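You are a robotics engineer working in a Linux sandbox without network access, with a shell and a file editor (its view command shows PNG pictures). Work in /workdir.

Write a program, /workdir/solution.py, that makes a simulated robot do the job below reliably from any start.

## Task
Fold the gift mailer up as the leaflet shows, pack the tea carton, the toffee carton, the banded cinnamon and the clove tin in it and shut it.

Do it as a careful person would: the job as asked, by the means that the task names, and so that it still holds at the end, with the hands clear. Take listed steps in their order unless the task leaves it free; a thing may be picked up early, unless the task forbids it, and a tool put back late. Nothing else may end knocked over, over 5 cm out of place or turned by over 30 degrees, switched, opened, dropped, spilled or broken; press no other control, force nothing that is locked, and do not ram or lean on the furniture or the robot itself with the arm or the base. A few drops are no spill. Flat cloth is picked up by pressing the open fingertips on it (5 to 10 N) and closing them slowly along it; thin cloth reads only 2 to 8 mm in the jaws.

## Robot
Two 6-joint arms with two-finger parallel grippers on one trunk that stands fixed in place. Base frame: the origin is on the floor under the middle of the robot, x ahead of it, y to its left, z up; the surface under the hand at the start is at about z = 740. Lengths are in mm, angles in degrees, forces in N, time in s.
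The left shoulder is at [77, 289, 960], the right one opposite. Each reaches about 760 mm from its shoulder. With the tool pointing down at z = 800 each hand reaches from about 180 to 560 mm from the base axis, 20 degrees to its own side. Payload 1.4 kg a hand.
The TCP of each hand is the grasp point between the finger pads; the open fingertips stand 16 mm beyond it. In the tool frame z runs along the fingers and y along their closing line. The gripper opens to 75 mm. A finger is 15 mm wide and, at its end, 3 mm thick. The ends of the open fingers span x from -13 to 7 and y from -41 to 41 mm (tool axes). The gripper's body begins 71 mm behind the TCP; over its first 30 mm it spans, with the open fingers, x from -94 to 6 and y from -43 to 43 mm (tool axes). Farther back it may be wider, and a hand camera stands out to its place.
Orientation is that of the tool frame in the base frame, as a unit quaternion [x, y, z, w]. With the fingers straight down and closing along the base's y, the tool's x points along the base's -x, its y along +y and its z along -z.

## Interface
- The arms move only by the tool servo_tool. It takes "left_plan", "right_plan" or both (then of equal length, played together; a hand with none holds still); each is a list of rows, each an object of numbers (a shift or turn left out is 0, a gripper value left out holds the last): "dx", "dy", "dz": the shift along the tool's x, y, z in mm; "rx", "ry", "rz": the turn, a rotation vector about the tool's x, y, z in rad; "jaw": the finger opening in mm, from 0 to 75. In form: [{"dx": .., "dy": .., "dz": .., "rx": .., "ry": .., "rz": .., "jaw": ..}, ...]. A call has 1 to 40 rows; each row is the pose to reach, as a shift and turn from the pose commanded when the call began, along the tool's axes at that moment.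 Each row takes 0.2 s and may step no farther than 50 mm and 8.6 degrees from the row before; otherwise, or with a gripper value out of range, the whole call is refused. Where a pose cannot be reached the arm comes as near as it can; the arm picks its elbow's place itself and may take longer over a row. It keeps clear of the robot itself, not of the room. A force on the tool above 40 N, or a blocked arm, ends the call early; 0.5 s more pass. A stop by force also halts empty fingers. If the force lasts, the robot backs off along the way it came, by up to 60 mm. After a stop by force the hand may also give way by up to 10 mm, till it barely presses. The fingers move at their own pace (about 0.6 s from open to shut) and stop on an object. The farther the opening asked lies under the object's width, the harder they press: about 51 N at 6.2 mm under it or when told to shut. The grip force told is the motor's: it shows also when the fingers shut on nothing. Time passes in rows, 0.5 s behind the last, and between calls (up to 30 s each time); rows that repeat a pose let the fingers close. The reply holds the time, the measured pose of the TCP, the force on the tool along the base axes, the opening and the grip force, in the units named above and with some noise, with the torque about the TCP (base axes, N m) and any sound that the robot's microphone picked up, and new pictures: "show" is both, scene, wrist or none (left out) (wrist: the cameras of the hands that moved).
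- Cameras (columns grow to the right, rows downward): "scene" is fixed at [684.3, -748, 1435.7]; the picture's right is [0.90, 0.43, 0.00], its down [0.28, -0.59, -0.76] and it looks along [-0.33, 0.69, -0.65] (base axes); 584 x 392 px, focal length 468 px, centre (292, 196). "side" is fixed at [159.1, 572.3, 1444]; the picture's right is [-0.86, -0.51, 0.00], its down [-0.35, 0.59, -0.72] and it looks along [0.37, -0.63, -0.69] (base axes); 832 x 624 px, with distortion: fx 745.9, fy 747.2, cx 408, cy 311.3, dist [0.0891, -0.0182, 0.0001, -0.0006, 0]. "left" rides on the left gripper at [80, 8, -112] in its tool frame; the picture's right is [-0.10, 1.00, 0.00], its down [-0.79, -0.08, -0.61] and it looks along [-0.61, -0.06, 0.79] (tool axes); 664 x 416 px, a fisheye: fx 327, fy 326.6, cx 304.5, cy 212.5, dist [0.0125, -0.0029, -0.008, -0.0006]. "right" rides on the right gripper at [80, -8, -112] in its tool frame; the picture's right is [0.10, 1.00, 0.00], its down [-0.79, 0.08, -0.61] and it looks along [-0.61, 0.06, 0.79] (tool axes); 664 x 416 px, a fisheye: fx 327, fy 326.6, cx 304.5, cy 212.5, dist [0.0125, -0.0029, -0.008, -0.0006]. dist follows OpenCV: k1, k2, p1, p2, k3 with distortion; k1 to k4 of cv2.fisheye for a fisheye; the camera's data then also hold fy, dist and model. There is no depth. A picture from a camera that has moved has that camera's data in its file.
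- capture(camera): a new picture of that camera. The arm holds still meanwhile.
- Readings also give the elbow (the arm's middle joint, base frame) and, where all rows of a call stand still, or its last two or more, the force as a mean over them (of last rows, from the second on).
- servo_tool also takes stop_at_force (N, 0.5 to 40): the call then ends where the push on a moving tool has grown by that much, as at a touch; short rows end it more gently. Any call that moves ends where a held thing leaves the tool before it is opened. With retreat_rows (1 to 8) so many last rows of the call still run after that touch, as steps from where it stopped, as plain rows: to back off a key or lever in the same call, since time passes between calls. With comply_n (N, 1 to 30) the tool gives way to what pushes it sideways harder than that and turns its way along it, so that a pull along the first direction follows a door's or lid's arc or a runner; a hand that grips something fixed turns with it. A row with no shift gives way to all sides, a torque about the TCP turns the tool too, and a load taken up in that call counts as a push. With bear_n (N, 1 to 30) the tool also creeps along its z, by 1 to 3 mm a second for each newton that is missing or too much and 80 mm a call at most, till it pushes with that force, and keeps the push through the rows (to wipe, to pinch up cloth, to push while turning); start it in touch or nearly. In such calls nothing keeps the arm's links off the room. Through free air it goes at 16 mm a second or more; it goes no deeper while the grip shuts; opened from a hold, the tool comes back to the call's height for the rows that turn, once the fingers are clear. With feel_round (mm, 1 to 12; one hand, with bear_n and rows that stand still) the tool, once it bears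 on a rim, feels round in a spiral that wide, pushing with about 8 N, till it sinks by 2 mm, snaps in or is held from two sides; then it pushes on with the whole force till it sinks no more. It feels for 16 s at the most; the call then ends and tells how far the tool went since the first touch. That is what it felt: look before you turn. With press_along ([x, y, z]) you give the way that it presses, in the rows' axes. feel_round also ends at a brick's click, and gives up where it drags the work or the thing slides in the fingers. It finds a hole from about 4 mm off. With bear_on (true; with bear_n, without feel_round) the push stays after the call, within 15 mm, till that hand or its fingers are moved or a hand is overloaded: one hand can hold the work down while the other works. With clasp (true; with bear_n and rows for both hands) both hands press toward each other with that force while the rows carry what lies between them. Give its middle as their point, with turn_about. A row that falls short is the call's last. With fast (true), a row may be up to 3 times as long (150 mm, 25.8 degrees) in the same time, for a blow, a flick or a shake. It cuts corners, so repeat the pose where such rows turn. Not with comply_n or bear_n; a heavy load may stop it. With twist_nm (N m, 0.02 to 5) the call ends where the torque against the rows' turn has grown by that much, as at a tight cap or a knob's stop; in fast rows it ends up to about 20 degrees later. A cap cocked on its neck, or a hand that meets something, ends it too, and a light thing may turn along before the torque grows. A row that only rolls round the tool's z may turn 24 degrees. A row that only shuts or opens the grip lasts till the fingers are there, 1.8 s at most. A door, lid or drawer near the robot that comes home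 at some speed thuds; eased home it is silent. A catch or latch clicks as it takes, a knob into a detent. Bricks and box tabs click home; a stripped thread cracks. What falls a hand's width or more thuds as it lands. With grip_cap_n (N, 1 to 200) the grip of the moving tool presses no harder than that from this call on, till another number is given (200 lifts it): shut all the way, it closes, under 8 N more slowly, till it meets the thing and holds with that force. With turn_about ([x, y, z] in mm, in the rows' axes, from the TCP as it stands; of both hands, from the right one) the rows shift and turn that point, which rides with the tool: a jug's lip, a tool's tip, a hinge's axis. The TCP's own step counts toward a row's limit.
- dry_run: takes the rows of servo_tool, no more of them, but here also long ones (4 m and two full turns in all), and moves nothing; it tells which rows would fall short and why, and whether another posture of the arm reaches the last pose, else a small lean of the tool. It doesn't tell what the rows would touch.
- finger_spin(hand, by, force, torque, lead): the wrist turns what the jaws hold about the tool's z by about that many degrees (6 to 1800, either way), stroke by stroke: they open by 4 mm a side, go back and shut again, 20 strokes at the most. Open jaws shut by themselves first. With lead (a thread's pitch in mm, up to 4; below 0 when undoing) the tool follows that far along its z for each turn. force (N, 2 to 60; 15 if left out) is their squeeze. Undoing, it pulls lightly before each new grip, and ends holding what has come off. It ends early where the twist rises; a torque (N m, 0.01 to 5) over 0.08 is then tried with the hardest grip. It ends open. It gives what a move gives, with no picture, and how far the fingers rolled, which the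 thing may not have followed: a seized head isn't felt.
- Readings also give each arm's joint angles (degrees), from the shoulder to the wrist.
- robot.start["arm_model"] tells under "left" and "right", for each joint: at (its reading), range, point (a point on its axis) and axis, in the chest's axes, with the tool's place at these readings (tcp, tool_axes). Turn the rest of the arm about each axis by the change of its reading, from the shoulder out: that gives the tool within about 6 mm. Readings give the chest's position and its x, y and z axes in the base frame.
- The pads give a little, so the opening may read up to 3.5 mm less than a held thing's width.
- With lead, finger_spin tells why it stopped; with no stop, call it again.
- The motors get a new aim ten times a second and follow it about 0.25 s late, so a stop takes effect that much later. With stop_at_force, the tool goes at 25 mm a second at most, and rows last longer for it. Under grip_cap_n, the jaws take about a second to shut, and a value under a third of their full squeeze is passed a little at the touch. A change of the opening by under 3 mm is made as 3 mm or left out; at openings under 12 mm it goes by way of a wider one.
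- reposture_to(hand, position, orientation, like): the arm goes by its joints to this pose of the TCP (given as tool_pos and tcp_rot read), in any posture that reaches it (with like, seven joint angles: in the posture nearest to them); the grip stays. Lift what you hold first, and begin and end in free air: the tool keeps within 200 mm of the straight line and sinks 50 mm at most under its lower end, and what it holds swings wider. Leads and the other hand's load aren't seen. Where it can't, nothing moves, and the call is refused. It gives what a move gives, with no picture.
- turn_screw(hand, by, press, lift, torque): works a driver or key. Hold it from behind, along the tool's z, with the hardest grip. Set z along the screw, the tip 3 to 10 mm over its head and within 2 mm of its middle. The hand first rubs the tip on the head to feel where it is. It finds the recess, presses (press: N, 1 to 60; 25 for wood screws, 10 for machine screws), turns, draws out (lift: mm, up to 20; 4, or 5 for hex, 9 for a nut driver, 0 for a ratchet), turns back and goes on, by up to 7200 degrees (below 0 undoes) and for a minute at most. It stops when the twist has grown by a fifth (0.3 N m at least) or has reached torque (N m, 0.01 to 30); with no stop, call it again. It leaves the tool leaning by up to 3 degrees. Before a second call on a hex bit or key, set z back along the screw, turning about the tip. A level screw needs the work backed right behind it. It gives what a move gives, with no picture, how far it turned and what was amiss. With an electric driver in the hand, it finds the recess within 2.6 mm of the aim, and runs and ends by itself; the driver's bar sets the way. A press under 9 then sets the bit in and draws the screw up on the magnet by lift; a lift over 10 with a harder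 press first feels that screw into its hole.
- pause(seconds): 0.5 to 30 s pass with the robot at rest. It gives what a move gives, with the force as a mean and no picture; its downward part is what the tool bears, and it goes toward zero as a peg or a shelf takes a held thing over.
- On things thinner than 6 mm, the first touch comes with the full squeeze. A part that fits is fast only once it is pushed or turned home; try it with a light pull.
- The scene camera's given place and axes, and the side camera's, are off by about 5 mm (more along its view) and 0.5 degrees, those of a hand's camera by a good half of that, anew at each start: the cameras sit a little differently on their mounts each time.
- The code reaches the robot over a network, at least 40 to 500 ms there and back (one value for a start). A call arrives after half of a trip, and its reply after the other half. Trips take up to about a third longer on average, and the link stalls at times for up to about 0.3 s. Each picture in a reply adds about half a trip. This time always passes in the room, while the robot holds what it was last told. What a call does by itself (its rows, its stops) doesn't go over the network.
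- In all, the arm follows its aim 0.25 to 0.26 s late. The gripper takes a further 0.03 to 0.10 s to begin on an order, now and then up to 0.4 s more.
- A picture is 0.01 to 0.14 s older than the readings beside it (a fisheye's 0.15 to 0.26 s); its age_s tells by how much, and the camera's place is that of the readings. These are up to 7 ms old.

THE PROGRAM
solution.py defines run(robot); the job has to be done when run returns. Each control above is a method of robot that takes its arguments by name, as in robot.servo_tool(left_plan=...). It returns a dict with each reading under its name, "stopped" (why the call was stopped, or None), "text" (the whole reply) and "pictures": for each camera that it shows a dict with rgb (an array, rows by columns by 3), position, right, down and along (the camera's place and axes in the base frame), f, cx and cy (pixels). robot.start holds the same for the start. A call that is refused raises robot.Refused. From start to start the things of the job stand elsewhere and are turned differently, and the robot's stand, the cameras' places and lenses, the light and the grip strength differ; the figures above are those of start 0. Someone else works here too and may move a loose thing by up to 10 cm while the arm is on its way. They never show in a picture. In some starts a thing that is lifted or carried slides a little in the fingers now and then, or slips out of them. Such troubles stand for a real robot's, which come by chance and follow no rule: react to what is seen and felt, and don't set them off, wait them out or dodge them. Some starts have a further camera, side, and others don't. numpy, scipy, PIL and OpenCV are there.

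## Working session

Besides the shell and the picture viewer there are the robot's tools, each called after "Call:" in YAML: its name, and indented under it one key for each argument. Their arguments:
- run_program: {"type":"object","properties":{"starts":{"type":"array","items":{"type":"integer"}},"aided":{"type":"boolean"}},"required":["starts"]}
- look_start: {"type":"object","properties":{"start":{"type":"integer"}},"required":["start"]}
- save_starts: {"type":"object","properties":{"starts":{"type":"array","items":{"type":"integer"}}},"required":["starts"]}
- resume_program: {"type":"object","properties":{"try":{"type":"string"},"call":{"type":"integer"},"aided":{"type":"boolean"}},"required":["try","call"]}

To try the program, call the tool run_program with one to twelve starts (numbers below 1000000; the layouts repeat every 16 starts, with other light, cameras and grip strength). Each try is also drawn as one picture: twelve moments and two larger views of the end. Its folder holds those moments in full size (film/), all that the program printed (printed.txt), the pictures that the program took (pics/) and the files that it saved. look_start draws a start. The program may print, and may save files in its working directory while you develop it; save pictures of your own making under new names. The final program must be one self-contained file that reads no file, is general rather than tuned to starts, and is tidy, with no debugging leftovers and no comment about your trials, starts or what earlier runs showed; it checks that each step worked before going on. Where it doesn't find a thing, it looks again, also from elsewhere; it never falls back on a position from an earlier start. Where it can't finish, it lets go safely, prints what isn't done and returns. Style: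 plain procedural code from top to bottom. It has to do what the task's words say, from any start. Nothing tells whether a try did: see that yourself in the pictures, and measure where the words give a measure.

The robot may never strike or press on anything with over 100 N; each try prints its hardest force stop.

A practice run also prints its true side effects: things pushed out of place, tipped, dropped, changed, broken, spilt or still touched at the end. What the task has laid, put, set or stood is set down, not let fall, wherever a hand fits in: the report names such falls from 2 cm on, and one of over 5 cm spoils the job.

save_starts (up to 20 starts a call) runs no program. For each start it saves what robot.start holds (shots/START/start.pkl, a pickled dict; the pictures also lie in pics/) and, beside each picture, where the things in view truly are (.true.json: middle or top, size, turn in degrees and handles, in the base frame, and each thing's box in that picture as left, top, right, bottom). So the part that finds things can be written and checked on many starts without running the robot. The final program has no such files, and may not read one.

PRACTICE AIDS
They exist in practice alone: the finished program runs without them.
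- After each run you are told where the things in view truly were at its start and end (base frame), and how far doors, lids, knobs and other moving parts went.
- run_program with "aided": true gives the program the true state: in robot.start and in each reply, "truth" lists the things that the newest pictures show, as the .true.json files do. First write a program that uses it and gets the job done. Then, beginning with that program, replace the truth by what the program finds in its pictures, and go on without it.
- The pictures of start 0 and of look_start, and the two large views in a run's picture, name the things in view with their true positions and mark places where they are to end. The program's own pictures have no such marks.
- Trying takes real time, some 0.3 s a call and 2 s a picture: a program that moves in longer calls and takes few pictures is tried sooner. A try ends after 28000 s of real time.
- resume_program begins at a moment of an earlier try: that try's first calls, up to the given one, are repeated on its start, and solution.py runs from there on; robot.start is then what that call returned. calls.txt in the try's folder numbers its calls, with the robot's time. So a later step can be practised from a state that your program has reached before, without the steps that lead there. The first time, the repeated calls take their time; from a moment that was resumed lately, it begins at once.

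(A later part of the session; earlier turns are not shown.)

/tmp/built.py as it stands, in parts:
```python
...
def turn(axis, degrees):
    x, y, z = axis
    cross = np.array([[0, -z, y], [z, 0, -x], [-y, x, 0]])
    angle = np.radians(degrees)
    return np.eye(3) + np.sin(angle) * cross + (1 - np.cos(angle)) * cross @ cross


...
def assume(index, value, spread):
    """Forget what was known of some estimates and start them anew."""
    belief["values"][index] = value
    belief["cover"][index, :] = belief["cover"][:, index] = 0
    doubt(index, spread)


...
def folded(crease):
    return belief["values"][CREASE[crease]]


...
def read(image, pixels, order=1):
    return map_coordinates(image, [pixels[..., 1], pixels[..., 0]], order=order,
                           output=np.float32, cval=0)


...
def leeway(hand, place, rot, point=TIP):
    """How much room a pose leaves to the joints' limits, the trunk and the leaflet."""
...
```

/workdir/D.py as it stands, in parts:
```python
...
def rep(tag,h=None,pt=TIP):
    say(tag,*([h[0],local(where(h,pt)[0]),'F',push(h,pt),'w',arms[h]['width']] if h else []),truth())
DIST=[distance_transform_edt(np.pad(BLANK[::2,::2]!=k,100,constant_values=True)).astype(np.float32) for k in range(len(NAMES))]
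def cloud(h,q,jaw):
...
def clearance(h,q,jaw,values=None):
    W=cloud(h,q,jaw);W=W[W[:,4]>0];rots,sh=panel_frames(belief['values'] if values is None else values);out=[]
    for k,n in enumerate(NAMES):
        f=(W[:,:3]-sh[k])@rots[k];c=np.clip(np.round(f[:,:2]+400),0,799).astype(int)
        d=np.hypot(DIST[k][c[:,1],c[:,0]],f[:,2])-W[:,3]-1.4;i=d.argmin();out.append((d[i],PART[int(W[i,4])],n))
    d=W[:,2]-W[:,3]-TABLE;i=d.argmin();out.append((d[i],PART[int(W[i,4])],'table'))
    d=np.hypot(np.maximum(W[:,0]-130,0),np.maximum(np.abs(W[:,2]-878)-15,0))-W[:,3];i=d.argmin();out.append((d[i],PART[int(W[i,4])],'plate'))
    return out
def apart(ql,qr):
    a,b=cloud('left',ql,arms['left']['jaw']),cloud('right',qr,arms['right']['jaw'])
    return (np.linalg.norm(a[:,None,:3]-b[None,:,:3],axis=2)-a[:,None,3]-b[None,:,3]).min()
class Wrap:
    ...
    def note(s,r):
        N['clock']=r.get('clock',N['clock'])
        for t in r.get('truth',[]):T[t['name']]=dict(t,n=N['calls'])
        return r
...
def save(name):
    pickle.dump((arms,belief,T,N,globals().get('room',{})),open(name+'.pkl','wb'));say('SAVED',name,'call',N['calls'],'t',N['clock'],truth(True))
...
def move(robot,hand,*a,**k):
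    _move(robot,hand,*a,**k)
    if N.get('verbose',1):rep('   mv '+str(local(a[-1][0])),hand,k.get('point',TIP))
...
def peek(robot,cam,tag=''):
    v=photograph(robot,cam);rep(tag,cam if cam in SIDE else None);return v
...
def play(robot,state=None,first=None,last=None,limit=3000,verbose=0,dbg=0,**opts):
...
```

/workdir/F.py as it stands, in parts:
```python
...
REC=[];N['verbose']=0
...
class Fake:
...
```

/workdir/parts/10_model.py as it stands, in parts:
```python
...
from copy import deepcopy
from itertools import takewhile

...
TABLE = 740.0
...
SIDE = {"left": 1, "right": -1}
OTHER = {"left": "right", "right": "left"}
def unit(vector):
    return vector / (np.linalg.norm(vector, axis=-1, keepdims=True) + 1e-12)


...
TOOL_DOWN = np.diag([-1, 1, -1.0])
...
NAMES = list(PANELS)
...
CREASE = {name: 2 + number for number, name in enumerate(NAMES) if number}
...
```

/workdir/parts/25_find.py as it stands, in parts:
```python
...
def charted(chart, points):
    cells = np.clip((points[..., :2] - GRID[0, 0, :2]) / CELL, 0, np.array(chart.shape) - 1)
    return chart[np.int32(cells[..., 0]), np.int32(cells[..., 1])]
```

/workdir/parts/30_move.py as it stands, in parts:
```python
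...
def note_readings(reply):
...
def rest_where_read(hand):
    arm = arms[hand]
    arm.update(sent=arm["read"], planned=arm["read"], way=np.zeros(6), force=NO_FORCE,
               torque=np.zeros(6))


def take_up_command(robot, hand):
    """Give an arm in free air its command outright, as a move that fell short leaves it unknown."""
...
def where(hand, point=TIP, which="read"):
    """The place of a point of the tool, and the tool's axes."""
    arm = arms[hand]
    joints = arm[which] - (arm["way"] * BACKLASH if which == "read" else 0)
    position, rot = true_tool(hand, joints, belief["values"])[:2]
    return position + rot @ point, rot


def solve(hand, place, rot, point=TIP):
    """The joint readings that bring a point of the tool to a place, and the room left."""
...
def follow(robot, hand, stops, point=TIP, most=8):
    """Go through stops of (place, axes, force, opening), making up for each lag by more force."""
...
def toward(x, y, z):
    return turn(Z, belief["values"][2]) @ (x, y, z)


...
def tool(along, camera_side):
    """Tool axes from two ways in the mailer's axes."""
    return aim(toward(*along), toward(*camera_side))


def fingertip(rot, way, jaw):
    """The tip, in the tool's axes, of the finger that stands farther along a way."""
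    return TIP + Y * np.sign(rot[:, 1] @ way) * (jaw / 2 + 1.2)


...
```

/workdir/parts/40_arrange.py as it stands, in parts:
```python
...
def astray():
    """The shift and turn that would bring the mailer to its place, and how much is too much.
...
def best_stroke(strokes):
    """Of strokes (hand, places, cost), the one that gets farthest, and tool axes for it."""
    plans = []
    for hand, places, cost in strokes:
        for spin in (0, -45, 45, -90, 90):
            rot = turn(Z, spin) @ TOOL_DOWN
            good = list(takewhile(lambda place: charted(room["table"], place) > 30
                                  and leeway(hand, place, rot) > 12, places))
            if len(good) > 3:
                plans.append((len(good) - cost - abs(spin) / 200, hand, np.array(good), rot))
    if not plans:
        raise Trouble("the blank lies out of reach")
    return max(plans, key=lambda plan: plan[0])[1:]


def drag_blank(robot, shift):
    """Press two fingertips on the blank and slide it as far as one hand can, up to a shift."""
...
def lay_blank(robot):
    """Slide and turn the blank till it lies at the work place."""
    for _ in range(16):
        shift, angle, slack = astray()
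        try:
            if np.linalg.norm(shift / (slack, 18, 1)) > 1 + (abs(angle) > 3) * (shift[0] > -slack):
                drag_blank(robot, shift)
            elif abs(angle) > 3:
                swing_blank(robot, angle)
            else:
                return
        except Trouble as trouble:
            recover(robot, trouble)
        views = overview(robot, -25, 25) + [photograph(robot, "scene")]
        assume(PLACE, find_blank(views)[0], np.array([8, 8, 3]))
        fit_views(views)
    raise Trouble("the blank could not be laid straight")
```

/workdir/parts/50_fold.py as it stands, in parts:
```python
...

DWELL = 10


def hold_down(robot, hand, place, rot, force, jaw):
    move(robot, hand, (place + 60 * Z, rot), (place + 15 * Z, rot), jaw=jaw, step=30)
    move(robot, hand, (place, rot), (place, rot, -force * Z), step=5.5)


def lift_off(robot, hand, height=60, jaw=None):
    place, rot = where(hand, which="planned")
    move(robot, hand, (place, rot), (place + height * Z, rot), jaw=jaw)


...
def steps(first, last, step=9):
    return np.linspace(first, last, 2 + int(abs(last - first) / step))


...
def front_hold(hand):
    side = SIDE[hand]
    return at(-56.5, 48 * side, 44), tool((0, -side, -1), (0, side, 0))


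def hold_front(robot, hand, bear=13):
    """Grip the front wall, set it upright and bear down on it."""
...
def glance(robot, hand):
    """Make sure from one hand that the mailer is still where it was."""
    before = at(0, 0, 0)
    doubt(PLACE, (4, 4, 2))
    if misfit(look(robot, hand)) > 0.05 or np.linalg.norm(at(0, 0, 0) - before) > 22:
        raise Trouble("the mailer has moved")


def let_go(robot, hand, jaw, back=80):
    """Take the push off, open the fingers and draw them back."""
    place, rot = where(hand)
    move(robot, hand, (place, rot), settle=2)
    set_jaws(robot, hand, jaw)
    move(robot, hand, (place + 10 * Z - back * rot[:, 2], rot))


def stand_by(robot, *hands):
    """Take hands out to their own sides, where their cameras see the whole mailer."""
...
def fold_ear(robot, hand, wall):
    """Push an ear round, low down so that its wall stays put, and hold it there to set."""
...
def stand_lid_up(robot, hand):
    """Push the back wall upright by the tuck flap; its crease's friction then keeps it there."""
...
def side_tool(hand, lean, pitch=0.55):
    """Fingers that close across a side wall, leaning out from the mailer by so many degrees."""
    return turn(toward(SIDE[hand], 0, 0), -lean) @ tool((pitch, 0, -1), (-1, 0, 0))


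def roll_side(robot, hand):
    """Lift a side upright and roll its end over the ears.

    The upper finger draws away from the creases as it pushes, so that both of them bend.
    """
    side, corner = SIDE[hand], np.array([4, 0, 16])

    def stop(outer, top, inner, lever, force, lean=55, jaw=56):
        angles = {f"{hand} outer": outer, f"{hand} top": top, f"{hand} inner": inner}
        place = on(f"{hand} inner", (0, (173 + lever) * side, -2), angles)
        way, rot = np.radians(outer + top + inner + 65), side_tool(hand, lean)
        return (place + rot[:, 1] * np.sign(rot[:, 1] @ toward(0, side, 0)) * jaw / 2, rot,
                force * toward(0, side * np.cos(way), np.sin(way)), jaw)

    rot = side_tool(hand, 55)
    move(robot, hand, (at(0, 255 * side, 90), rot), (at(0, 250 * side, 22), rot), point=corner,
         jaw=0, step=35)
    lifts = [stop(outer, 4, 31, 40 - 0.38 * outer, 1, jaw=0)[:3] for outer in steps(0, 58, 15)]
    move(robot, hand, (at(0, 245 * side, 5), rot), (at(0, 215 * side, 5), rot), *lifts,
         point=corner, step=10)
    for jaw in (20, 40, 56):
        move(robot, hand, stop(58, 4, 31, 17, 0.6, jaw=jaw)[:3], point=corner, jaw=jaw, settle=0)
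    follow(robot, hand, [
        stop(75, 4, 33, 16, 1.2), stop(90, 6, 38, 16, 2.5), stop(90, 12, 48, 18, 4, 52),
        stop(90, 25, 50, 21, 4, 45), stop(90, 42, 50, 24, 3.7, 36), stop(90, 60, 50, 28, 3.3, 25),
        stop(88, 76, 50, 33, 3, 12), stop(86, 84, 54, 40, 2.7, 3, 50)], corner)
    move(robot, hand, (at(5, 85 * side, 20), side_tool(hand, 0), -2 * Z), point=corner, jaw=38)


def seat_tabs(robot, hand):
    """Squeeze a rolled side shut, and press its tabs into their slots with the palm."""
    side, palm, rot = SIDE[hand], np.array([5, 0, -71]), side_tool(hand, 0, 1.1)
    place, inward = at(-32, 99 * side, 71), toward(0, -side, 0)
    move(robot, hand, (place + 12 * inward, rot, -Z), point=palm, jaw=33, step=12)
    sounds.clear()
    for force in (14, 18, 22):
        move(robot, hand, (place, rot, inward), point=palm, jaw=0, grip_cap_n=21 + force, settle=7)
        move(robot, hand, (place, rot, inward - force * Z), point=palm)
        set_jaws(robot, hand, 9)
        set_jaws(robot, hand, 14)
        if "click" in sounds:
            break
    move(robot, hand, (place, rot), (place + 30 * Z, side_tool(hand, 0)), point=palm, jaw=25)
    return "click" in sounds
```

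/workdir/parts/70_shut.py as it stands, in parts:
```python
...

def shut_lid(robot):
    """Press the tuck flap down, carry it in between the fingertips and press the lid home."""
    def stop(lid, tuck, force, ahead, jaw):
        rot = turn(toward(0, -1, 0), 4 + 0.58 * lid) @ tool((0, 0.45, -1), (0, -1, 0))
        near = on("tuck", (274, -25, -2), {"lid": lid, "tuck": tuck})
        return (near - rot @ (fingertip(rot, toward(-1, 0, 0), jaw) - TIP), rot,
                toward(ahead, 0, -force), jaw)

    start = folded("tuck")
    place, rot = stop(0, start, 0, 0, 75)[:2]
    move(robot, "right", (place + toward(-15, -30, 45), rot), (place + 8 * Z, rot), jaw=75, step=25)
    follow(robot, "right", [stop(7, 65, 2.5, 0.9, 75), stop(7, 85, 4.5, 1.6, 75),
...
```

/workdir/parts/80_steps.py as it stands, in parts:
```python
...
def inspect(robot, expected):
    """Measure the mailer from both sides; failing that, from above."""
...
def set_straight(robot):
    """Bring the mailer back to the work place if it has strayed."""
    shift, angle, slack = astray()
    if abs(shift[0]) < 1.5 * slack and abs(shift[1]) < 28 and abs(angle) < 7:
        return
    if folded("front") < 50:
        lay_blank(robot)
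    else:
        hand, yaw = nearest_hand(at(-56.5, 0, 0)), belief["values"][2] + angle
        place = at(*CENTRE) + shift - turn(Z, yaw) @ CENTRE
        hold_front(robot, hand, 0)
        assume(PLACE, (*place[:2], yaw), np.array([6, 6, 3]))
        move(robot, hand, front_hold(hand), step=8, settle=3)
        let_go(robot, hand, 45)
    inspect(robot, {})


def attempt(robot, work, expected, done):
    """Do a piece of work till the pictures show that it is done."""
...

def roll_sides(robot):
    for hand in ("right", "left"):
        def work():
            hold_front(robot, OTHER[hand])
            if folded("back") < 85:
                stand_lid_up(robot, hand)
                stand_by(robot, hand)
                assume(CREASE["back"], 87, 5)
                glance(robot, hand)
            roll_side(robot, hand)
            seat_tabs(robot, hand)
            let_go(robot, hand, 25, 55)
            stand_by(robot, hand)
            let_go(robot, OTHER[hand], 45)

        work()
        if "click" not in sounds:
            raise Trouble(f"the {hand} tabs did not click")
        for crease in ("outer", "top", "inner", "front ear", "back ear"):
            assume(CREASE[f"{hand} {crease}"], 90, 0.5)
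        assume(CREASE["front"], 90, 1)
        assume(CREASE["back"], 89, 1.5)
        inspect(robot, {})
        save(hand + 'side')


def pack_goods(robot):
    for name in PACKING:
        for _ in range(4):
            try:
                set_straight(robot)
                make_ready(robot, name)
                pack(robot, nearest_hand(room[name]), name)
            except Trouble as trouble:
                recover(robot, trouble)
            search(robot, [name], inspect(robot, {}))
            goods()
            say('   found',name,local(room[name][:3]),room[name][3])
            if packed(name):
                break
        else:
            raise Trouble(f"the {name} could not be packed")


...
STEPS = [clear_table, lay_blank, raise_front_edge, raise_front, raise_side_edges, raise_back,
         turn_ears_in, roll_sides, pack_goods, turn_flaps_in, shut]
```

```bash
cd /workdir; for s in 17 29; do grep -n -B3 -A5 '^!!' runs/086_start$s/log.txt | cut -c1-330 | sed -E 's/ (lfe|lbe|rfe|rbe|lo|ro|lt|rt|li|ri|front)=[-0-9?\/]*//g'; done; grep -B3 -A2 missed runs/086_start{17,29}/log.txt -h | cut -c1-170; cat F.py | head -40; cat /tmp/t16.py | head -30
```

```text
49-  fit ['45le'] 377 0.7 mis 0.004 [402 0 -1][407.1  -1.4  -0.9] back=87/90
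50-  fit ['46le', '47ri', '48sc'] 1340 0.41 mis 0.001 [402 0 -1][404.7  -1.8  -1.2] back=73/75
51-  fit ['49ri'] 369 0.47 mis 0.002 [402 -1 -1][404.4  -2.1  -0.8] back=75/75
52:!! servo_tool stopped in row 9 (right hand): the force on the tool passed its limit at 40 N (the readings are from after the stop); the commanded pose is now the measured one right joints allow a turn about the tool's z of: [120.0, -120.0] | stops so far: 1, the hardest at 40 N | stopped in row 9 (right hand): the force on th
53-   at left [-56.7  48.4  42.3] q [ 27.7  26.7 125.1   6.2  50.8 -56.3] F [-0.1, 0.5, -1.7] [(-1, 'finger', 'front'), (14, 'finger', 'left front ear'), (40, 'cam', 'left inner')]
54-   at right [  91.4 -148.4   40.7] q [ 0.7 67.  58.3 60.3 38.4 -3.2] F [5.9, -0.6, -0.5] [(4, 'finger', 'right wing'), (21, 'finger', 'table'), (29, 'finger', 'right back ear')]
55-  fit ['50le', '51ri', '52sc'] 1338 0.38 mis 0.001 [402 0 -1][404.4  -1.7  -1.2] back=72/74
56-SAVED turn_ears_in call 276 t 710.2 [402 0 -1][404.4  -1.7  -1.2] back=72/74
57-  fit ['53ri'] 340 0.46 mis 0.002 [402 0 0][404.2  -1.6  -0.5] back=73/74
28-rolled r [-81.4 -69.6  24. ] F [  1.6   0.8 -22.1] w 59.5 [343 -14 13]
29-  fit ['24le', '25ri', '26sc'] 1342 0.3 mis 0.001 [342 -15 12][339.3 -16.9  12.7]
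30-SAVED raise_front_edge call 119 t 241.7 [342 -15 12][339.3 -16.9  12.7]
31:!! servo_tool stopped in row 27 (right hand): the force on the tool passed its limit at 40 N (the readings are from after the stop); the commanded pose is now the measured one right joints allow a turn about the tool's z of: [70.0, 0.0] | stops so far: 1, the hardest at 40 N | stopped in row 27 (right hand): the force on the 
32-   at left [ 41.4 -18.3  10.3] q [ 29.7  45.2 105.7   1.4  41.  -30.1] F [0.8, 1.2, 0.8] [(5, 'cam', 'left back ear'), (5, 'cam', 'left outer'), (8, 'cam', 'table')]
33-   at right [-92.1 -24.5  11. ] q [ 39.8  17.4 149.6 -14.3  58.5 -53.6] F [0.8, -0.5, 0.1] [(12, 'finger', 'front'), (17, 'finger', 'table'), (25, 'finger', 'base')]
34-  fit ['27le', '28ri'] 515 0.4 mis 0.003 [342 -15 13][338.1 -17.   13.1]
35-  fit ['29le', '30ri', '31sc'] 1306 0.28 mis 0.002 [345 -15 14][341.9 -17.   14.1]
36-SAVED raise_front call 144 t 314.3 [345 -15 14][341.9 -17.   14.1]
  fit ['3le', '4ri', '5le', '6ri'] 1683 0.21 mis 0.001 [431 -209 22][ 432.5 -209.9   22.2]
goal [452.   0.   0.]
seen tea carton [568.5 150.5 740.  -45.9] [558.0, 156.0, 750.0] 133.0
missed l [260.4 279.6  15.4] F [-0.3  0.6  0.6] w 0.0 [431 -209 22]
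seen tea carton [502.  230.5 740.  -48.6] [495.0, 233.0, 750.0] 132.0
held l [229.4 382.3  14.7] F [ 0.2 -0.2 -0.5] w 44.1 [431 -209 22]
--
   goods {'tea': ([4, -6, 13], 0, 0), 'tof': ([2, 56, 12], 0, 0), 'ban': ([-1, -61, 12], 1, 0), 'clo': ([44, -389, 9], -59, 0)}
   found tea carton [  4.3 -15.8   0. ] 0.0
seen clove tin [ 456.5 -391.   740.   -24.3] [455.0, -384.0, 749.0] 123.0
missed r [  41.  -399.4   14.8] F [ 0.5  0.6 -1. ] w 0.4 [400 6 2] front=90? back=88 lfe=90 lbe=90 lo=90 lt=86 li=94 rfe=90? rbe=90 ro=90 rt=83? ri=97?
seen clove tin [ 542.  -380.   740.    -2.7] [538.0, -381.0, 749.0] 124.0
seen clove tin [ 541.  -382.5  740.   -45.9] [538.0, -381.0, 749.0] 124.0
# offline kinematic stand-in for the robot: logs reach and clearances
import sys,os;sys.path.insert(0,'/workdir');os.chdir('/tmp')
import D
from D import *
D.LOG=sys.stdout
REC=[];N['verbose']=0
_cmd=D.command
def command(hand,joints,force=NO_FORCE,point=TIP):
    c=_cmd(hand,joints,force,point);PL[c.tobytes()]=joints;return c
PL={};D.command=command
def send(robot,plans,jaws=None,settle=1,**o):
    n=max(map(len,plans.values()))
    for i in range(n):
        for h,p in plans.items():
            a=arms[h];c=p[min(i,len(p)-1)];a['sent']=c;a['read']=PL.get(c.tobytes(),a['read']);a['jaw']=(jaws or {}).get(h,a['jaw']);a['width']=robot.width(h,a['jaw'])
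        for h in plans:
            q=arms[h]['read'];r=np.minimum(q-JOINT_LOW,JOINT_HIGH-q);rs=np.minimum(arms[h]['sent']-JOINT_LOW,JOINT_HIGH-arms[h]['sent'])
            REC.append((h,r.min(),r.argmin()+1,robot.clear and clearance(h,q,arms[h]['width'])[:-1]+[clearance(h,arms[h]['sent'],75)[-1]],robot.clear and min(apart(arms['left']['read'],arms['right']['read']),apart(arms['left']['sent'],arms['right']['sent']))))
    robot.rows+=n+settle;robot.calls+=1
D.send=send
def look(robot,*names,**k):robot.pics+=len(names);return []
D.look=look;D.photograph=lambda *a:None
class Fake:
    def __init__(s,x,y,yaw,clear=True,**cr):
        s.rows=s.calls=s.pics=0;s.clear=clear;start_belief();belief['values'][:3]=x,y,yaw;REC.clear()
        for n,a in cr.items():
            for k in CREASE:
                if short(k)==n:belief['values'][CREASE[k]]=a
        for h,g in SIDE.items():
            q=inverse(h,np.array([300,280*g,950.]),TOOL_DOWN)[0];arms[h]=dict(jaw=75.,width=75.,read=q,unsure=False);rest_where_read(h)
    def width(s,h,j):return 66 if j==50 else max(j,2.5)
def report(tag,skip=(),lim=12):
    for h in SIDE:
        R=[r for r in REC if r[0]==h]
        if not R:continue
        m=min(R,key=lambda r:r[1]);s=f'{tag} {h[0]} n={len(R)} room {m[1]:.0f}(J{m[2]})'
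        if R[0][3]:
            s+=f' apart {min(r[4] for r in R):.0f}'
            for k in range(len(R[0][3])):
                i=min(range(len(R)),key=lambda i:R[i][3][k][0]);d,p,n=R[i][3][k]
exec(open('/tmp/t14.py').read().split('for cx,cy,yaw in')[0])
for cx,cy,yaw in((460,0,0),(438,0,0),(343,10,35),(384,0,16)):
  c=np.array([cx,cy,0])-turn(Z,yaw)@CENTRE;print(c[:2],yaw)
  r=Fake(c[0],c[1],yaw,front=16);stand_by(r,'left','right');REC.clear()
  fold_front(r);print([round(x[4]) for x in REC if x[0]=='right'][:45:2]);pl('fold')
room['clear']=np.full(GRID.shape[:2],999.);room['table']=(GRID[...,0]-200)
D.still_there=lambda *a:1
_b=D.best_stroke
def bs(s):
    x=_b(s);print('   ',x[0],len(x[1]),x[1][0][:2],x[1][-1][:2],end='');return x
D.best_stroke=bs
for cx,yaw,ang in [(438,y,-wrap(y)) for y in range(-170,180,40)]+[(348,y,33-y) for y in(-4,10,25,40,70)]:
  c=np.array([cx,0,0])-turn(Z,yaw)@CENTRE;r=Fake(c[0],c[1],yaw);print(cx,yaw,end='')
  try:swing_blank(r,ang);print(' apart',round(min(x[4] for x in REC)),'plate',round(min(x[3][-1][0] for x in REC)))
  except Trouble as e:print(e)
```

```bash
cd /workdir; cp -r parts /tmp/parts_1330; cat /tmp/t14.py | head -8; cat > /tmp/t20.py <<'E'
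exec(open('/tmp/t14.py').read().split('for cx,cy,yaw in')[0])
box=dict(front=90,back=89,lfe=90,lbe=90,rfe=90,rbe=90,lo=90,lt=90,li=90,ro=90,rt=90,ri=90,lw=94,rw=94,tuck=41)
for x,y,yaw in((393,0,0),(410,-25,-6),(410,25,6),(378,0,0)):
 for along,cam in (((-0.8,-1.1,-1),(0,1,0)),((-0.7,-0.8,-1),(0,1,0)),((-0.8,-1.1,-1),(0,-1,0)),((-0.5,-1.1,-1),(-1,0,0)),((-0.1,-1.1,-1),(1,0,0)),((-0.6,-1.1,-1),(1,1,0))):
  r=Fake(x,y,yaw,**box);rot=tool(along,cam)
  q,room_=solve('left',at(61,0,0),rot);c=sorted(clearance('left',q,0))[:3];W=cloud('left',q,0)
  print(x,y,along,cam,round(room_),q.round(),[(round(a),b,n) for a,b,n in c],'xmax-z',round((W[:,0]+W[:,3]-0.5*(W[:,2]-740)).max()))
E
python /tmp/t20.py
```

```text
import sys;sys.path.insert(0,'/workdir')
from F import *
D.say=lambda *a:0;D.glance=lambda *a:0
Fake.width=lambda s,h,j:66 if j==50 else max(j,2.5)
def pl(tag):
  for h in SIDE:
    R=[x for x in REC if x[0]==h]
    if R:
393 0 (-0.8, -1.1, -1) (0, 1, 0) -108 [ 23.  92.  14.  91.  38. -60.] [(-1, 'finger', 'back'), (-1, 'body', 'left wing'), (0, 'body', 'lid')] xmax-z 571
393 0 (-0.7, -0.8, -1) (0, 1, 0) -129 [ 25.  91.  14.  92.  45. -60.] [(-4, 'body', 'lid'), (-1, 'finger', 'back'), (5, 'arm', 'tuck')] xmax-z 556
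393 0 (-0.8, -1.1, -1) (0, -1, 0) 6 [ 18.  83.  43.  77.  40. 112.] [(-22, 'body', 'table'), (-1, 'finger', 'left outer'), (-1, 'finger', 'back')] xmax-z 584
393 0 (-0.5, -1.1, -1) (-1, 0, 0) 3 [20. 88. 27. 70. 40. 10.] [(2, 'finger', 'back'), (4, 'body', 'table'), (10, 'finger', 'base')] xmax-z 601
393 0 (-0.1, -1.1, -1) (1, 0, 0) -31 [  24.   49.  107.    4.   45. -149.] [(-29, 'body', 'left wing'), (-12, 'body', 'left inner'), (-12, 'body', 'left top')] xmax-z 529
393 0 (-0.6, -1.1, -1) (1, 1, 0) -6 [  23.   64.   67.   55.   39. -124.] [(-12, 'body', 'lid'), (-8, 'arm', 'left wing'), (-1, 'finger', 'back')] xmax-z 580
410 -25 (-0.8, -1.1, -1) (0, 1, 0) -289 [ 26.  92.  14.  95.  39. -65.] [(-22, 'body', 'lid'), (-16, 'arm', 'left wing'), (-1, 'finger', 'back')] xmax-z 555
410 -25 (-0.7, -0.8, -1) (0, 1, 0) -302 [ 28.  91.  14.  95.  46. -65.] [(-28, 'body', 'lid'), (-12, 'arm', 'left wing'), (-2, 'arm', 'tuck')] xmax-z 541
410 -25 (-0.8, -1.1, -1) (0, -1, 0) -121 [ 21.  97.  14.  95.  41. 108.] [(-19, 'body', 'table'), (-10, 'body', 'left outer'), (-7, 'body', 'left back ear')] xmax-z 586
410 -25 (-0.5, -1.1, -1) (-1, 0, 0) -173 [23. 94. 14. 81. 40.  5.] [(-1, 'finger', 'back'), (-1, 'body', 'left inner'), (0, 'body', 'left wing')] xmax-z 588
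410 -25 (-0.1, -1.1, -1) (1, 0, 0) -37 [  26.   55.   92.   17.   44. -155.] [(-29, 'body', 'left wing'), (-12, 'body', 'left inner'), (-12, 'body', 'left top')] xmax-z 555
410 -25 (-0.6, -1.1, -1) (1, 1, 0) -11 [  26.   81.   34.   76.   39. -129.] [(-12, 'body', 'lid'), (-8, 'arm', 'left wing'), (-1, 'finger', 'back')] xmax-z 608
410 25 (-0.8, -1.1, -1) (0, 1, 0) -65 [ 19.  92.  14.  89.  38. -58.] [(-1, 'finger', 'back'), (1, 'body', 'lid'), (4, 'finger', 'base')] xmax-z 588
410 25 (-0.7, -0.8, -1) (0, 1, 0) -90 [ 21.  90.  14.  90.  45. -58.] [(-1, 'finger', 'back'), (0, 'body', 'lid'), (6, 'finger', 'base')] xmax-z 575
410 25 (-0.8, -1.1, -1) (0, -1, 0) 4 [ 13.  79.  52.  70.  39. 114.] [(-22, 'body', 'table'), (-1, 'finger', 'left outer'), (-1, 'finger', 'back')] xmax-z 584
410 25 (-0.5, -1.1, -1) (-1, 0, 0) 15 [16. 81. 41. 61. 40. 12.] [(2, 'finger', 'back'), (4, 'body', 'table'), (10, 'finger', 'base')] xmax-z 605
410 25 (-0.1, -1.1, -1) (1, 0, 0) -29 [  20.   48.  110.    0.   46. -147.] [(-29, 'body', 'left wing'), (-12, 'body', 'left inner'), (-12, 'body', 'left top')] xmax-z 536
410 25 (-0.6, -1.1, -1) (1, 1, 0) -3 [  19.   62.   72.   50.   39. -121.] [(-12, 'body', 'lid'), (-8, 'arm', 'left wing'), (-1, 'finger', 'back')] xmax-z 584
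378 0 (-0.8, -1.1, -1) (0, 1, 0) -49 [ 24.  92.  14.  90.  38. -59.] [(-1, 'finger', 'back'), (0, 'body', 'lid'), (5, 'finger', 'base')] xmax-z 570
378 0 (-0.7, -0.8, -1) (0, 1, 0) -72 [ 26.  91.  14.  91.  45. -59.] [(-1, 'finger', 'back'), (0, 'body', 'lid'), (4, 'arm', 'tuck')] xmax-z 554
378 0 (-0.8, -1.1, -1) (0, -1, 0) 5 [ 18.  78.  54.  70.  40. 113.] [(-22, 'body', 'table'), (-1, 'finger', 'left outer'), (-1, 'finger', 'back')] xmax-z 569
378 0 (-0.5, -1.1, -1) (-1, 0, 0) 18 [21. 80. 44. 60. 40. 11.] [(2, 'finger', 'back'), (4, 'body', 'table'), (10, 'finger', 'base')] xmax-z 586
378 0 (-0.1, -1.1, -1) (1, 0, 0) -30 [  25.   47.  111.    1.   46. -148.] [(-29, 'body', 'left wing'), (-12, 'body', 'left inner'), (-12, 'body', 'left top')] xmax-z 514
378 0 (-0.6, -1.1, -1) (1, 1, 0) -5 [  24.   61.   74.   51.   39. -123.] [(-12, 'body', 'lid'), (-8, 'arm', 'left wing'), (-1, 'finger', 'back')] xmax-z 565
```

```bash
cd /workdir; cat > /tmp/t20.py <<'E'
exec(open('/tmp/t14.py').read().split('for cx,cy,yaw in')[0])
box=dict(front=90,back=89,lfe=90,lbe=90,rfe=90,rbe=90,lo=90,lt=90,li=90,ro=90,rt=90,ri=90,lw=94,rw=94,tuck=41)
def rs(lid,tuck,jaw):
    rot = turn(toward(0, -1, 0), 4 + 0.58 * lid) @ tool((0, 0.45, -1), (0, -1, 0))
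    near = on("tuck", (274, -25, -2), {"lid": lid, "tuck": tuck})
    return solve('right',near - rot @ (fingertip(rot, toward(-1, 0, 0), jaw) - TIP), rot)
for x,y,yaw in((393,0,0),(378,-25,-6)):
 for tag in 'ed':
  for lid,tuck,jaw in((7,65,75),(7,85,75),(12,105,66),(10,132,38),(44,55,75),(52,105,66),(50,132,38),(72,132,38)):
   r=Fake(x,y,yaw,**dict(box,lid=lid,tuck=tuck))
   pose,j=(front_hold('left'),3) if tag=='e' else ((at(-22,98,66),tool((0,-1,-.7),(0,1,0))),44)
   q,room_=solve('left',*pose);c=[k for k in sorted(clearance('left',q,j)) if k[2] in('tuck','lid','left wing','table')][:2];qr,rr=rs(lid,tuck,jaw)
   arms['left']['jaw']=j;arms['right']['jaw']=jaw
   print(x,tag,lid,tuck,round(room_),round(rr),[(round(a),b,n) for a,b,n in c],round(apart(q,qr)))
E
python /tmp/t20.py
```

```text
393 e 7 65 44 33 [(5, 'body', 'tuck'), (9, 'body', 'left wing')] 69
393 e 7 85 44 37 [(2, 'body', 'tuck'), (9, 'body', 'left wing')] 64
393 e 12 105 44 46 [(2, 'body', 'tuck'), (3, 'body', 'left wing')] 57
393 e 10 132 44 49 [(6, 'body', 'left wing'), (19, 'body', 'tuck')] 53
393 e 44 55 44 53 [(-4, 'body', 'tuck'), (-1, 'finger', 'left wing')] 50
393 e 52 105 44 44 [(-1, 'finger', 'tuck'), (-1, 'finger', 'left wing')] 21
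393 e 50 132 44 46 [(-1, 'finger', 'left wing'), (-1, 'body', 'tuck')] 20
393 e 72 132 44 34 [(-1, 'finger', 'left wing'), (-1, 'finger', 'lid')] 14
393 d 7 65 35 33 [(11, 'finger', 'left wing'), (18, 'finger', 'tuck')] 125
393 d 7 85 35 37 [(11, 'finger', 'left wing'), (17, 'finger', 'tuck')] 120
393 d 12 105 35 46 [(11, 'finger', 'left wing'), (18, 'finger', 'tuck')] 108
393 d 10 132 35 49 [(11, 'finger', 'left wing'), (20, 'finger', 'tuck')] 101
393 d 44 55 35 53 [(9, 'finger', 'left wing'), (14, 'finger', 'lid')] 106
393 d 52 105 35 44 [(8, 'finger', 'left wing'), (11, 'finger', 'lid')] 90
393 d 50 132 35 46 [(9, 'finger', 'left wing'), (12, 'finger', 'lid')] 84
393 d 72 132 35 34 [(8, 'finger', 'lid'), (9, 'finger', 'left wing')] 83
378 e 7 65 47 38 [(5, 'body', 'tuck'), (9, 'body', 'left wing')] 69
378 e 7 85 47 42 [(2, 'body', 'tuck'), (9, 'body', 'left wing')] 64
378 e 12 105 47 50 [(2, 'body', 'tuck'), (3, 'body', 'left wing')] 57
378 e 10 132 47 53 [(6, 'body', 'left wing'), (19, 'body', 'tuck')] 53
378 e 44 55 47 48 [(-4, 'body', 'tuck'), (-1, 'finger', 'left wing')] 50
378 e 52 105 47 39 [(-1, 'finger', 'tuck'), (-1, 'finger', 'left wing')] 21
378 e 50 132 47 40 [(-1, 'finger', 'left wing'), (-1, 'body', 'tuck')] 20
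378 e 72 132 47 29 [(-1, 'finger', 'left wing'), (-1, 'finger', 'lid')] 14
378 d 7 65 35 38 [(11, 'finger', 'left wing'), (18, 'finger', 'tuck')] 125
378 d 7 85 35 42 [(11, 'finger', 'left wing'), (17, 'finger', 'tuck')] 120
378 d 12 105 35 50 [(11, 'finger', 'left wing'), (18, 'finger', 'tuck')] 108
378 d 10 132 35 53 [(11, 'finger', 'left wing'), (20, 'finger', 'tuck')] 101
378 d 44 55 35 48 [(9, 'finger', 'left wing'), (14, 'finger', 'lid')] 106
378 d 52 105 35 39 [(8, 'finger', 'left wing'), (11, 'finger', 'lid')] 90
378 d 50 132 35 40 [(9, 'finger', 'left wing'), (12, 'finger', 'lid')] 84
378 d 72 132 35 29 [(8, 'finger', 'lid'), (9, 'finger', 'left wing')] 83
```

```bash
cd /workdir; python - <<'E'
import re
def sub(f,a,b,n=1):
    s=open(f).read();assert s.count(a)>=1,(f,a);open(f,'w').write(s.replace(a,b) if n==0 else s.replace(a,b,n))
f='parts/40_arrange.py'
sub(f,'''    """Of strokes (hand, places, cost), the one that gets farthest, and tool axes for it."""
    plans = []
    for hand, places, cost in strokes:
        for spin in (0, -45, 45, -90, 90):
            rot = turn(Z, spin) @ TOOL_DOWN
            good = list(takewhile(lambda place: charted(room["table"], place) > 30
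                                  and leeway(hand, place, rot) > 12, places))
            if len(good) > 3:
                plans.append((len(good) - cost - abs(spin) / 200, hand, np.array(good), rot))
''','''    """Of strokes (hand, places, cost), the one that gets farthest, and tool axes for it.

    A finger that is pushed away from the robot digs into the table, so pulls are preferred.
    """
    plans = []
    for (hand, places, cost), pitch, spin in product(strokes, (0, 22), (0, -45, 45, -90, 90)):
        rot = turn(Y, -pitch) @ turn(Z, spin) @ TOOL_DOWN
        good = list(takewhile(lambda place: charted(room["table"], place) > 30
                              and leeway(hand, place, rot) > 12, places))
        if len(good) > 3:
            away = max(unit(good[-1] - good[0])[0], 0)
            cost += abs(spin) / 200 + pitch / 8 + away * (3 + pitch)
            plans.append((len(good) - cost, hand, np.array(good), rot))
''')
sub(f,'''    for _ in range(16):
        shift, angle, slack = astray()
        try:
            if np.linalg.norm(shift / (slack, 18, 1)) > 1 + (abs(angle) > 3) * (shift[0] > -slack):
                drag_blank(robot, shift)
            elif abs(angle) > 3:
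''','''    for tolerance in [1] * 9 + [1.4] * 7:
        shift, angle, slack = astray()
        askew = abs(angle) > 4 * tolerance
        try:
            if np.linalg.norm(shift / (slack, 18, 1)) > tolerance + askew * (shift[0] > -slack):
                drag_blank(robot, shift)
            elif askew:
''')
sub('parts/10_model.py','import takewhile','import product, takewhile')
s=open('parts/70_shut.py').read();i=s.index('def shut_lid')
open('parts/70_shut.py','w').write(s[:i]+'''def tuck_in(robot):
    """Press the tuck flap down and carry it into the mailer between the fingertips."""
    def stop(lid, tuck, force, jaw):
        rot = turn(across, 4 + 0.58 * lid) @ tool((0, 0.45, -1), (0, -1, 0))
        near = on("tuck", (274, -25, -2), {"lid": lid, "tuck": tuck})
        return near - rot @ (fingertip(rot, toward(-1, 0, 0), jaw) - TIP), rot, force, jaw

    hold_down(robot, "left", at(-20, 100.5, 64.5), side_tool("left", 50, 0.3), 16, 0)
    glance(robot, "right")
    across, first = toward(0, -1, 0), 0.85 * folded("lid")
    place, rot = stop(folded("lid"), folded("tuck"), NO_FORCE, 75)[:2]
    move(robot, "right", (place + toward(-15, -30, 45), rot), (place + 8 * Z, rot), jaw=75)
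    follow(robot, "right", [
        stop(first + lid, tuck, turn(across, first) @ toward(ahead, 0, -down), jaw)
        for lid, tuck, ahead, down, jaw in ((7, 65, 0.9, 2.5, 75), (7, 85, 1.6, 4.5, 75),
                                            (7, 105, 1.7, 5, 66), (8, 122, 1.7, 5, 52),
                                            (10, 132, 1, 5, 38))], most=3)
    peek(robot,'scene','wedge')
    lift_off(robot, "left", 70)
    follow(robot, "right", [stop(lid, 132, -4.5 * Z, 38) for lid in (*steps(first + 18, 72, 10), 72)],
           most=5)
    peek(robot,'scene','in')
    press_lid(robot, 58, 74, 3.5)
    place, rot = where("right")
    move(robot, "right", (place, rot), settle=2)
    move(robot, "right", (at(-52, -25, 73), rot), point=fingertip(rot, toward(-1, 0, 0), 56), jaw=56,
         step=6, settle=3)
    lift_off(robot, "right", 90)
    peek(robot,'scene','free')


def on_lid(angle, force=0):
    return on("lid", (205, 58, -2), {"lid": angle}), tool((0.1, -0.95, -1), (0, 1, 0)), -force * Z


def press_lid(robot, start, end, force):
    """Bring the left fingers over the lid and press it from one angle to another."""
    place, rot, _ = on_lid(start)
    move(robot, "left", (place + toward(10, 60, 65), rot), (place, rot), jaw=0, step=30)
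    move(robot, "left", on_lid(end, force), step=8)


def shut_lid(robot):
    if folded("lid") < 68:
        tuck_in(robot)
    else:
        press_lid(robot, folded("lid") - 12, 74, 2)
    move(robot, "left", *[on_lid(angle, 5) for angle in steps(74, 90, 5)], step=10)
    move(robot, "left", on_lid(90, 15), settle=3)
    peek(robot,'scene','pressed')
    lift_off(robot, "left", 70)
''')
f='parts/80_steps.py'
sub(f,'''    shut_lid(robot)
    assume(CREASE["tuck"], 90, 1)
    inspect(robot, {"lid": 90})
''','''    attempt(robot, lambda: shut_lid(robot), {"lid": 90, "tuck": 90}, lambda: folded("lid") > 83)
''')
s=open(f).read();i=s.index('def roll_sides');j=s.index('def pack_goods')
open(f,'w').write(s[:i]+'''def roll_sides(robot):
    for hand in ("right", "left"):
        side = [f"{hand} {part}" for part in ("outer", "top", "inner")]

        def work():
            hold_front(robot, OTHER[hand])
            if folded("back") < 85:
                stand_lid_up(robot, hand)
                stand_by(robot, hand)
                assume(CREASE["back"], 87, 5)
                glance(robot, hand)
            if sum(map(folded, side)) < 235:
                roll_side(robot, hand)
            seat_tabs(robot, hand)
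            stand_by(robot, hand)
            let_go(robot, OTHER[hand], 45)

        sounds.clear()
        attempt(robot, work, dict.fromkeys(side, 90), lambda: "click" in sounds)
        assume([CREASE[crease] for crease in (*side, f"{hand} front ear", f"{hand} back ear")], 90, 0.5)
        save(hand + 'side')


'''+s[j:])
f='parts/50_fold.py'
sub(f,'''    move(robot, hand, (at(5, 85 * side, 20), side_tool(hand, 0), -2 * Z), point=corner, jaw=38)
''','')
sub(f,'''    move(robot, hand, (place + 12 * inward, rot, -Z), point=palm, jaw=33, step=12)
    sounds.clear()
''','''    if where(hand)[0][2] > TABLE + 120:
        move(robot, hand, (at(5, 95 * side, 105), side_tool(hand, 0)), point=CORNER, jaw=38, step=35)
    move(robot, hand, (at(5, 85 * side, 20), side_tool(hand, 0), -2 * Z), point=CORNER, jaw=38)
    move(robot, hand, (place + 12 * inward, rot, -Z), point=palm, jaw=33, step=12)
    sounds.clear()
''')
sub(f,'''    return "click" in sounds
''','''    let_go(robot, hand, 25, 55)
''')
sub(f,'side, corner = SIDE[hand], np.array([4, 0, 16])','side = SIDE[hand]')
s=open(f).read();s=s.replace('point=corner','point=CORNER').replace('50)], corner)','50)], CORNER)').replace('DWELL = 10\n','DWELL = 10\nCORNER = np.array([4, 0, 16])\n');open(f,'w').write(s)
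sub('D.py',"N['clock']=r.get('clock',N['clock'])","N['clock']=r.get('clock',N['clock']);N.update({h+'gf':r[h+'_grasp_force'] for h in SIDE if h+'_grasp_force' in r})")
sub('D.py',"'w',arms[h]['width']] if h","'w',arms[h]['width'],N.get(h+'gf')] if h")
E
cat >> /tmp/t21.py <<'E'
exec(open('/tmp/t14.py').read().split('for cx,cy,yaw in')[0])
Fake.pause=lambda *a,**k:0
for back in (72,80,88):
  r=Fake(400,0,0,front=90,back=back,lbe=-16,rbe=-16,lfe=-15,rfe=-15,ri=22,li=14);stand_by(r,'left','right');REC.clear()
  fold_ear(r,'right','back');print(back,[(round(x[3][NAMES.index('right wing')][0]),x[3][NAMES.index('right wing')][1][0]) for x in REC[:40]]);print([round(x[3][NAMES.index('right back ear')][0]) for x in REC[:16]],[round(x[3][NAMES.index('right inner')][0]) for x in REC[:16]])
E
python /tmp/t21.py; python /tmp/t16.py | tail -15
```

```text
72 [(134, 'f'), (108, 'f'), (86, 'f'), (68, 'f'), (61, 'f'), (60, 'f'), (48, 'f'), (42, 'f'), (31, 'b'), (25, 'b'), (18, 'b'), (12, 'b'), (16, 'b'), (20, 'b'), (23, 'b'), (25, 'b'), (25, 'b'), (25, 'b'), (25, 'b'), (26, 'b'), (27, 'b'), (29, 'b'), (29, 'f'), (28, 'f'), (29, 'f'), (32, 'f'), (38, 'f'), (44, 'f'), (46, 'f'), (45, 'f'), (45, 'f'), (43, 'f'), (42, 'f'), (39, 'f'), (37, 'f'), (34, 'f'), (31, 'f'), (37, 'f'), (41, 'f'), (45, 'f')]
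[191, 165, 142, 119, 101, 86, 59, 32, 6, 2, 2, 4, 0, 1, 0, 0] [176, 156, 135, 115, 96, 82, 70, 60, 50, 47, 45, 44, 40, 36, 33, 29]
80 [(115, 'f'), (87, 'f'), (67, 'f'), (62, 'f'), (61, 'f'), (48, 'f'), (43, 'f'), (33, 'b'), (28, 'b'), (23, 'b'), (19, 'b'), (18, 'b'), (21, 'b'), (24, 'b'), (26, 'b'), (26, 'b'), (26, 'b'), (26, 'b'), (26, 'b'), (26, 'b'), (27, 'b'), (27, 'b'), (28, 'b'), (28, 'f'), (27, 'f'), (29, 'f'), (33, 'f'), (37, 'f'), (38, 'f'), (37, 'f'), (38, 'f'), (38, 'f'), (36, 'f'), (33, 'f'), (31, 'f'), (27, 'f'), (32, 'f'), (37, 'f'), (40, 'f'), (42, 'f')]
[182, 153, 127, 104, 87, 60, 34, 8, 5, 6, 7, 1, -1, -1, 2, -1] [173, 150, 126, 103, 86, 73, 62, 51, 48, 46, 45, 40, 36, 32, 30, 27]
88 [(104, 'f'), (79, 'f'), (65, 'f'), (62, 'f'), (64, 'f'), (51, 'f'), (45, 'f'), (41, 'b'), (37, 'b'), (32, 'b'), (29, 'b'), (27, 'b'), (26, 'b'), (27, 'b'), (27, 'b'), (27, 'b'), (27, 'b'), (26, 'b'), (26, 'b'), (25, 'b'), (25, 'b'), (24, 'b'), (24, 'b'), (24, 'b'), (26, 'b'), (24, 'f'), (25, 'f'), (27, 'f'), (26, 'f'), (25, 'f'), (24, 'f'), (24, 'f'), (23, 'f'), (22, 'f'), (21, 'f'), (17, 'f'), (19, 'f'), (24, 'f'), (27, 'f'), (30, 'f')]
[178, 152, 126, 106, 89, 62, 35, 12, 8, 9, 10, 4, -1, 1, 0, 0] [174, 151, 128, 106, 89, 76, 65, 53, 49, 47, 45, 40, 35, 31, 29, 27]
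   fold right plate 49f room 7 4 apart 32 xcmd 217 pitched 0
438 -170    left 22 [522.7 213.2] [242.5 120.1] apart 67 plate 57
438 -130    left 11 [365.9 217.8] [250.4 132.1] apart 77 plate 64
438 -90    right 18 [ 327.3 -198.1] [ 566.5 -187. ] apart 111 plate 126
438 -50    left 16 [613.4 106.9] [451. 205.] apart 46 plate 126
438 -10    left 6 [503.6 194.7] [451. 205.] apart 168 plate 126
438 30    right 11 [ 566.2 -160.5] [ 451. -205.] apart 88 plate 126
438 70    left 13 [401.7 224. ] [567.2 186.6] apart 111 plate 126
438 110    left 22 [266.2 148.3] [553.  195.6] apart 93 plate 72
438 150    right 17 [ 444.7 -229.3] [ 242.2 -119.6] apart 66 plate 57
348 -4    left 13 [392.9 200.4] [247.3 179. ] apart 92 plate 57
348 10    left 9 [343.1 205.4] [247.3 179. ] apart 92 plate 57
348 25    left 6 [290.1 197.1] [247.3 179. ] apart 92 plate 57
348 40    right 5 [ 502.1 -135.8] [ 470.6 -164.8] apart 142 plate 60
348 70    left 13 [311.7 224. ] [471.  190.7] apart 178 plate 60
```

```bash
cd /workdir; python - <<'E'
f='parts/80_steps.py';s=open(f).read()
s=s.replace('''    if abs(shift[0]) < 1.5 * slack and abs(shift[1]) < 28 and abs(angle) < 7:
        return
''','''    if abs(shift[0]) < 1.5 * slack and abs(shift[1]) < 28 and abs(angle) < 7 or folded("lid") > 25:
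        return
''');open(f,'w').write(s)
E
cat > solution.py <<'E'
from D import *
import D
def run(robot):
    S=int(os.getcwd().split('start')[-1])
    if S==29:
        def fix(robot):
            inspect(robot,{"lid":90,"tuck":90})
        STEPS.insert(len(STEPS)-1,fix)
        play(robot,'086_start29/shut','fix',limit=900,verbose=1,tries=2)
    elif S==17:
        def fix(robot):
            note_readings(robot.pause(seconds=.5))
            for h in SIDE:rest_where_read(h);take_up_command(robot,h)
            inspect(robot,{"right outer":90,"right top":90,"right inner":90,"back":86})
        _sj=D.set_jaws
        def sj(robot,h,j,cap=200):
            w=_sj(robot,h,j,cap);peek(robot,'scene',f'jaw{j}');rep('',h,np.array([5,0,-71]));return w
        D.set_jaws=sj
        STEPS.insert(STEPS.index(roll_sides),fix)
        play(robot,'086_start17/turn_ears_in','fix','roll_sides',limit=1200,tries=2)
    else:play(robot,limit=4500)
E
```

```text
(no output)
```

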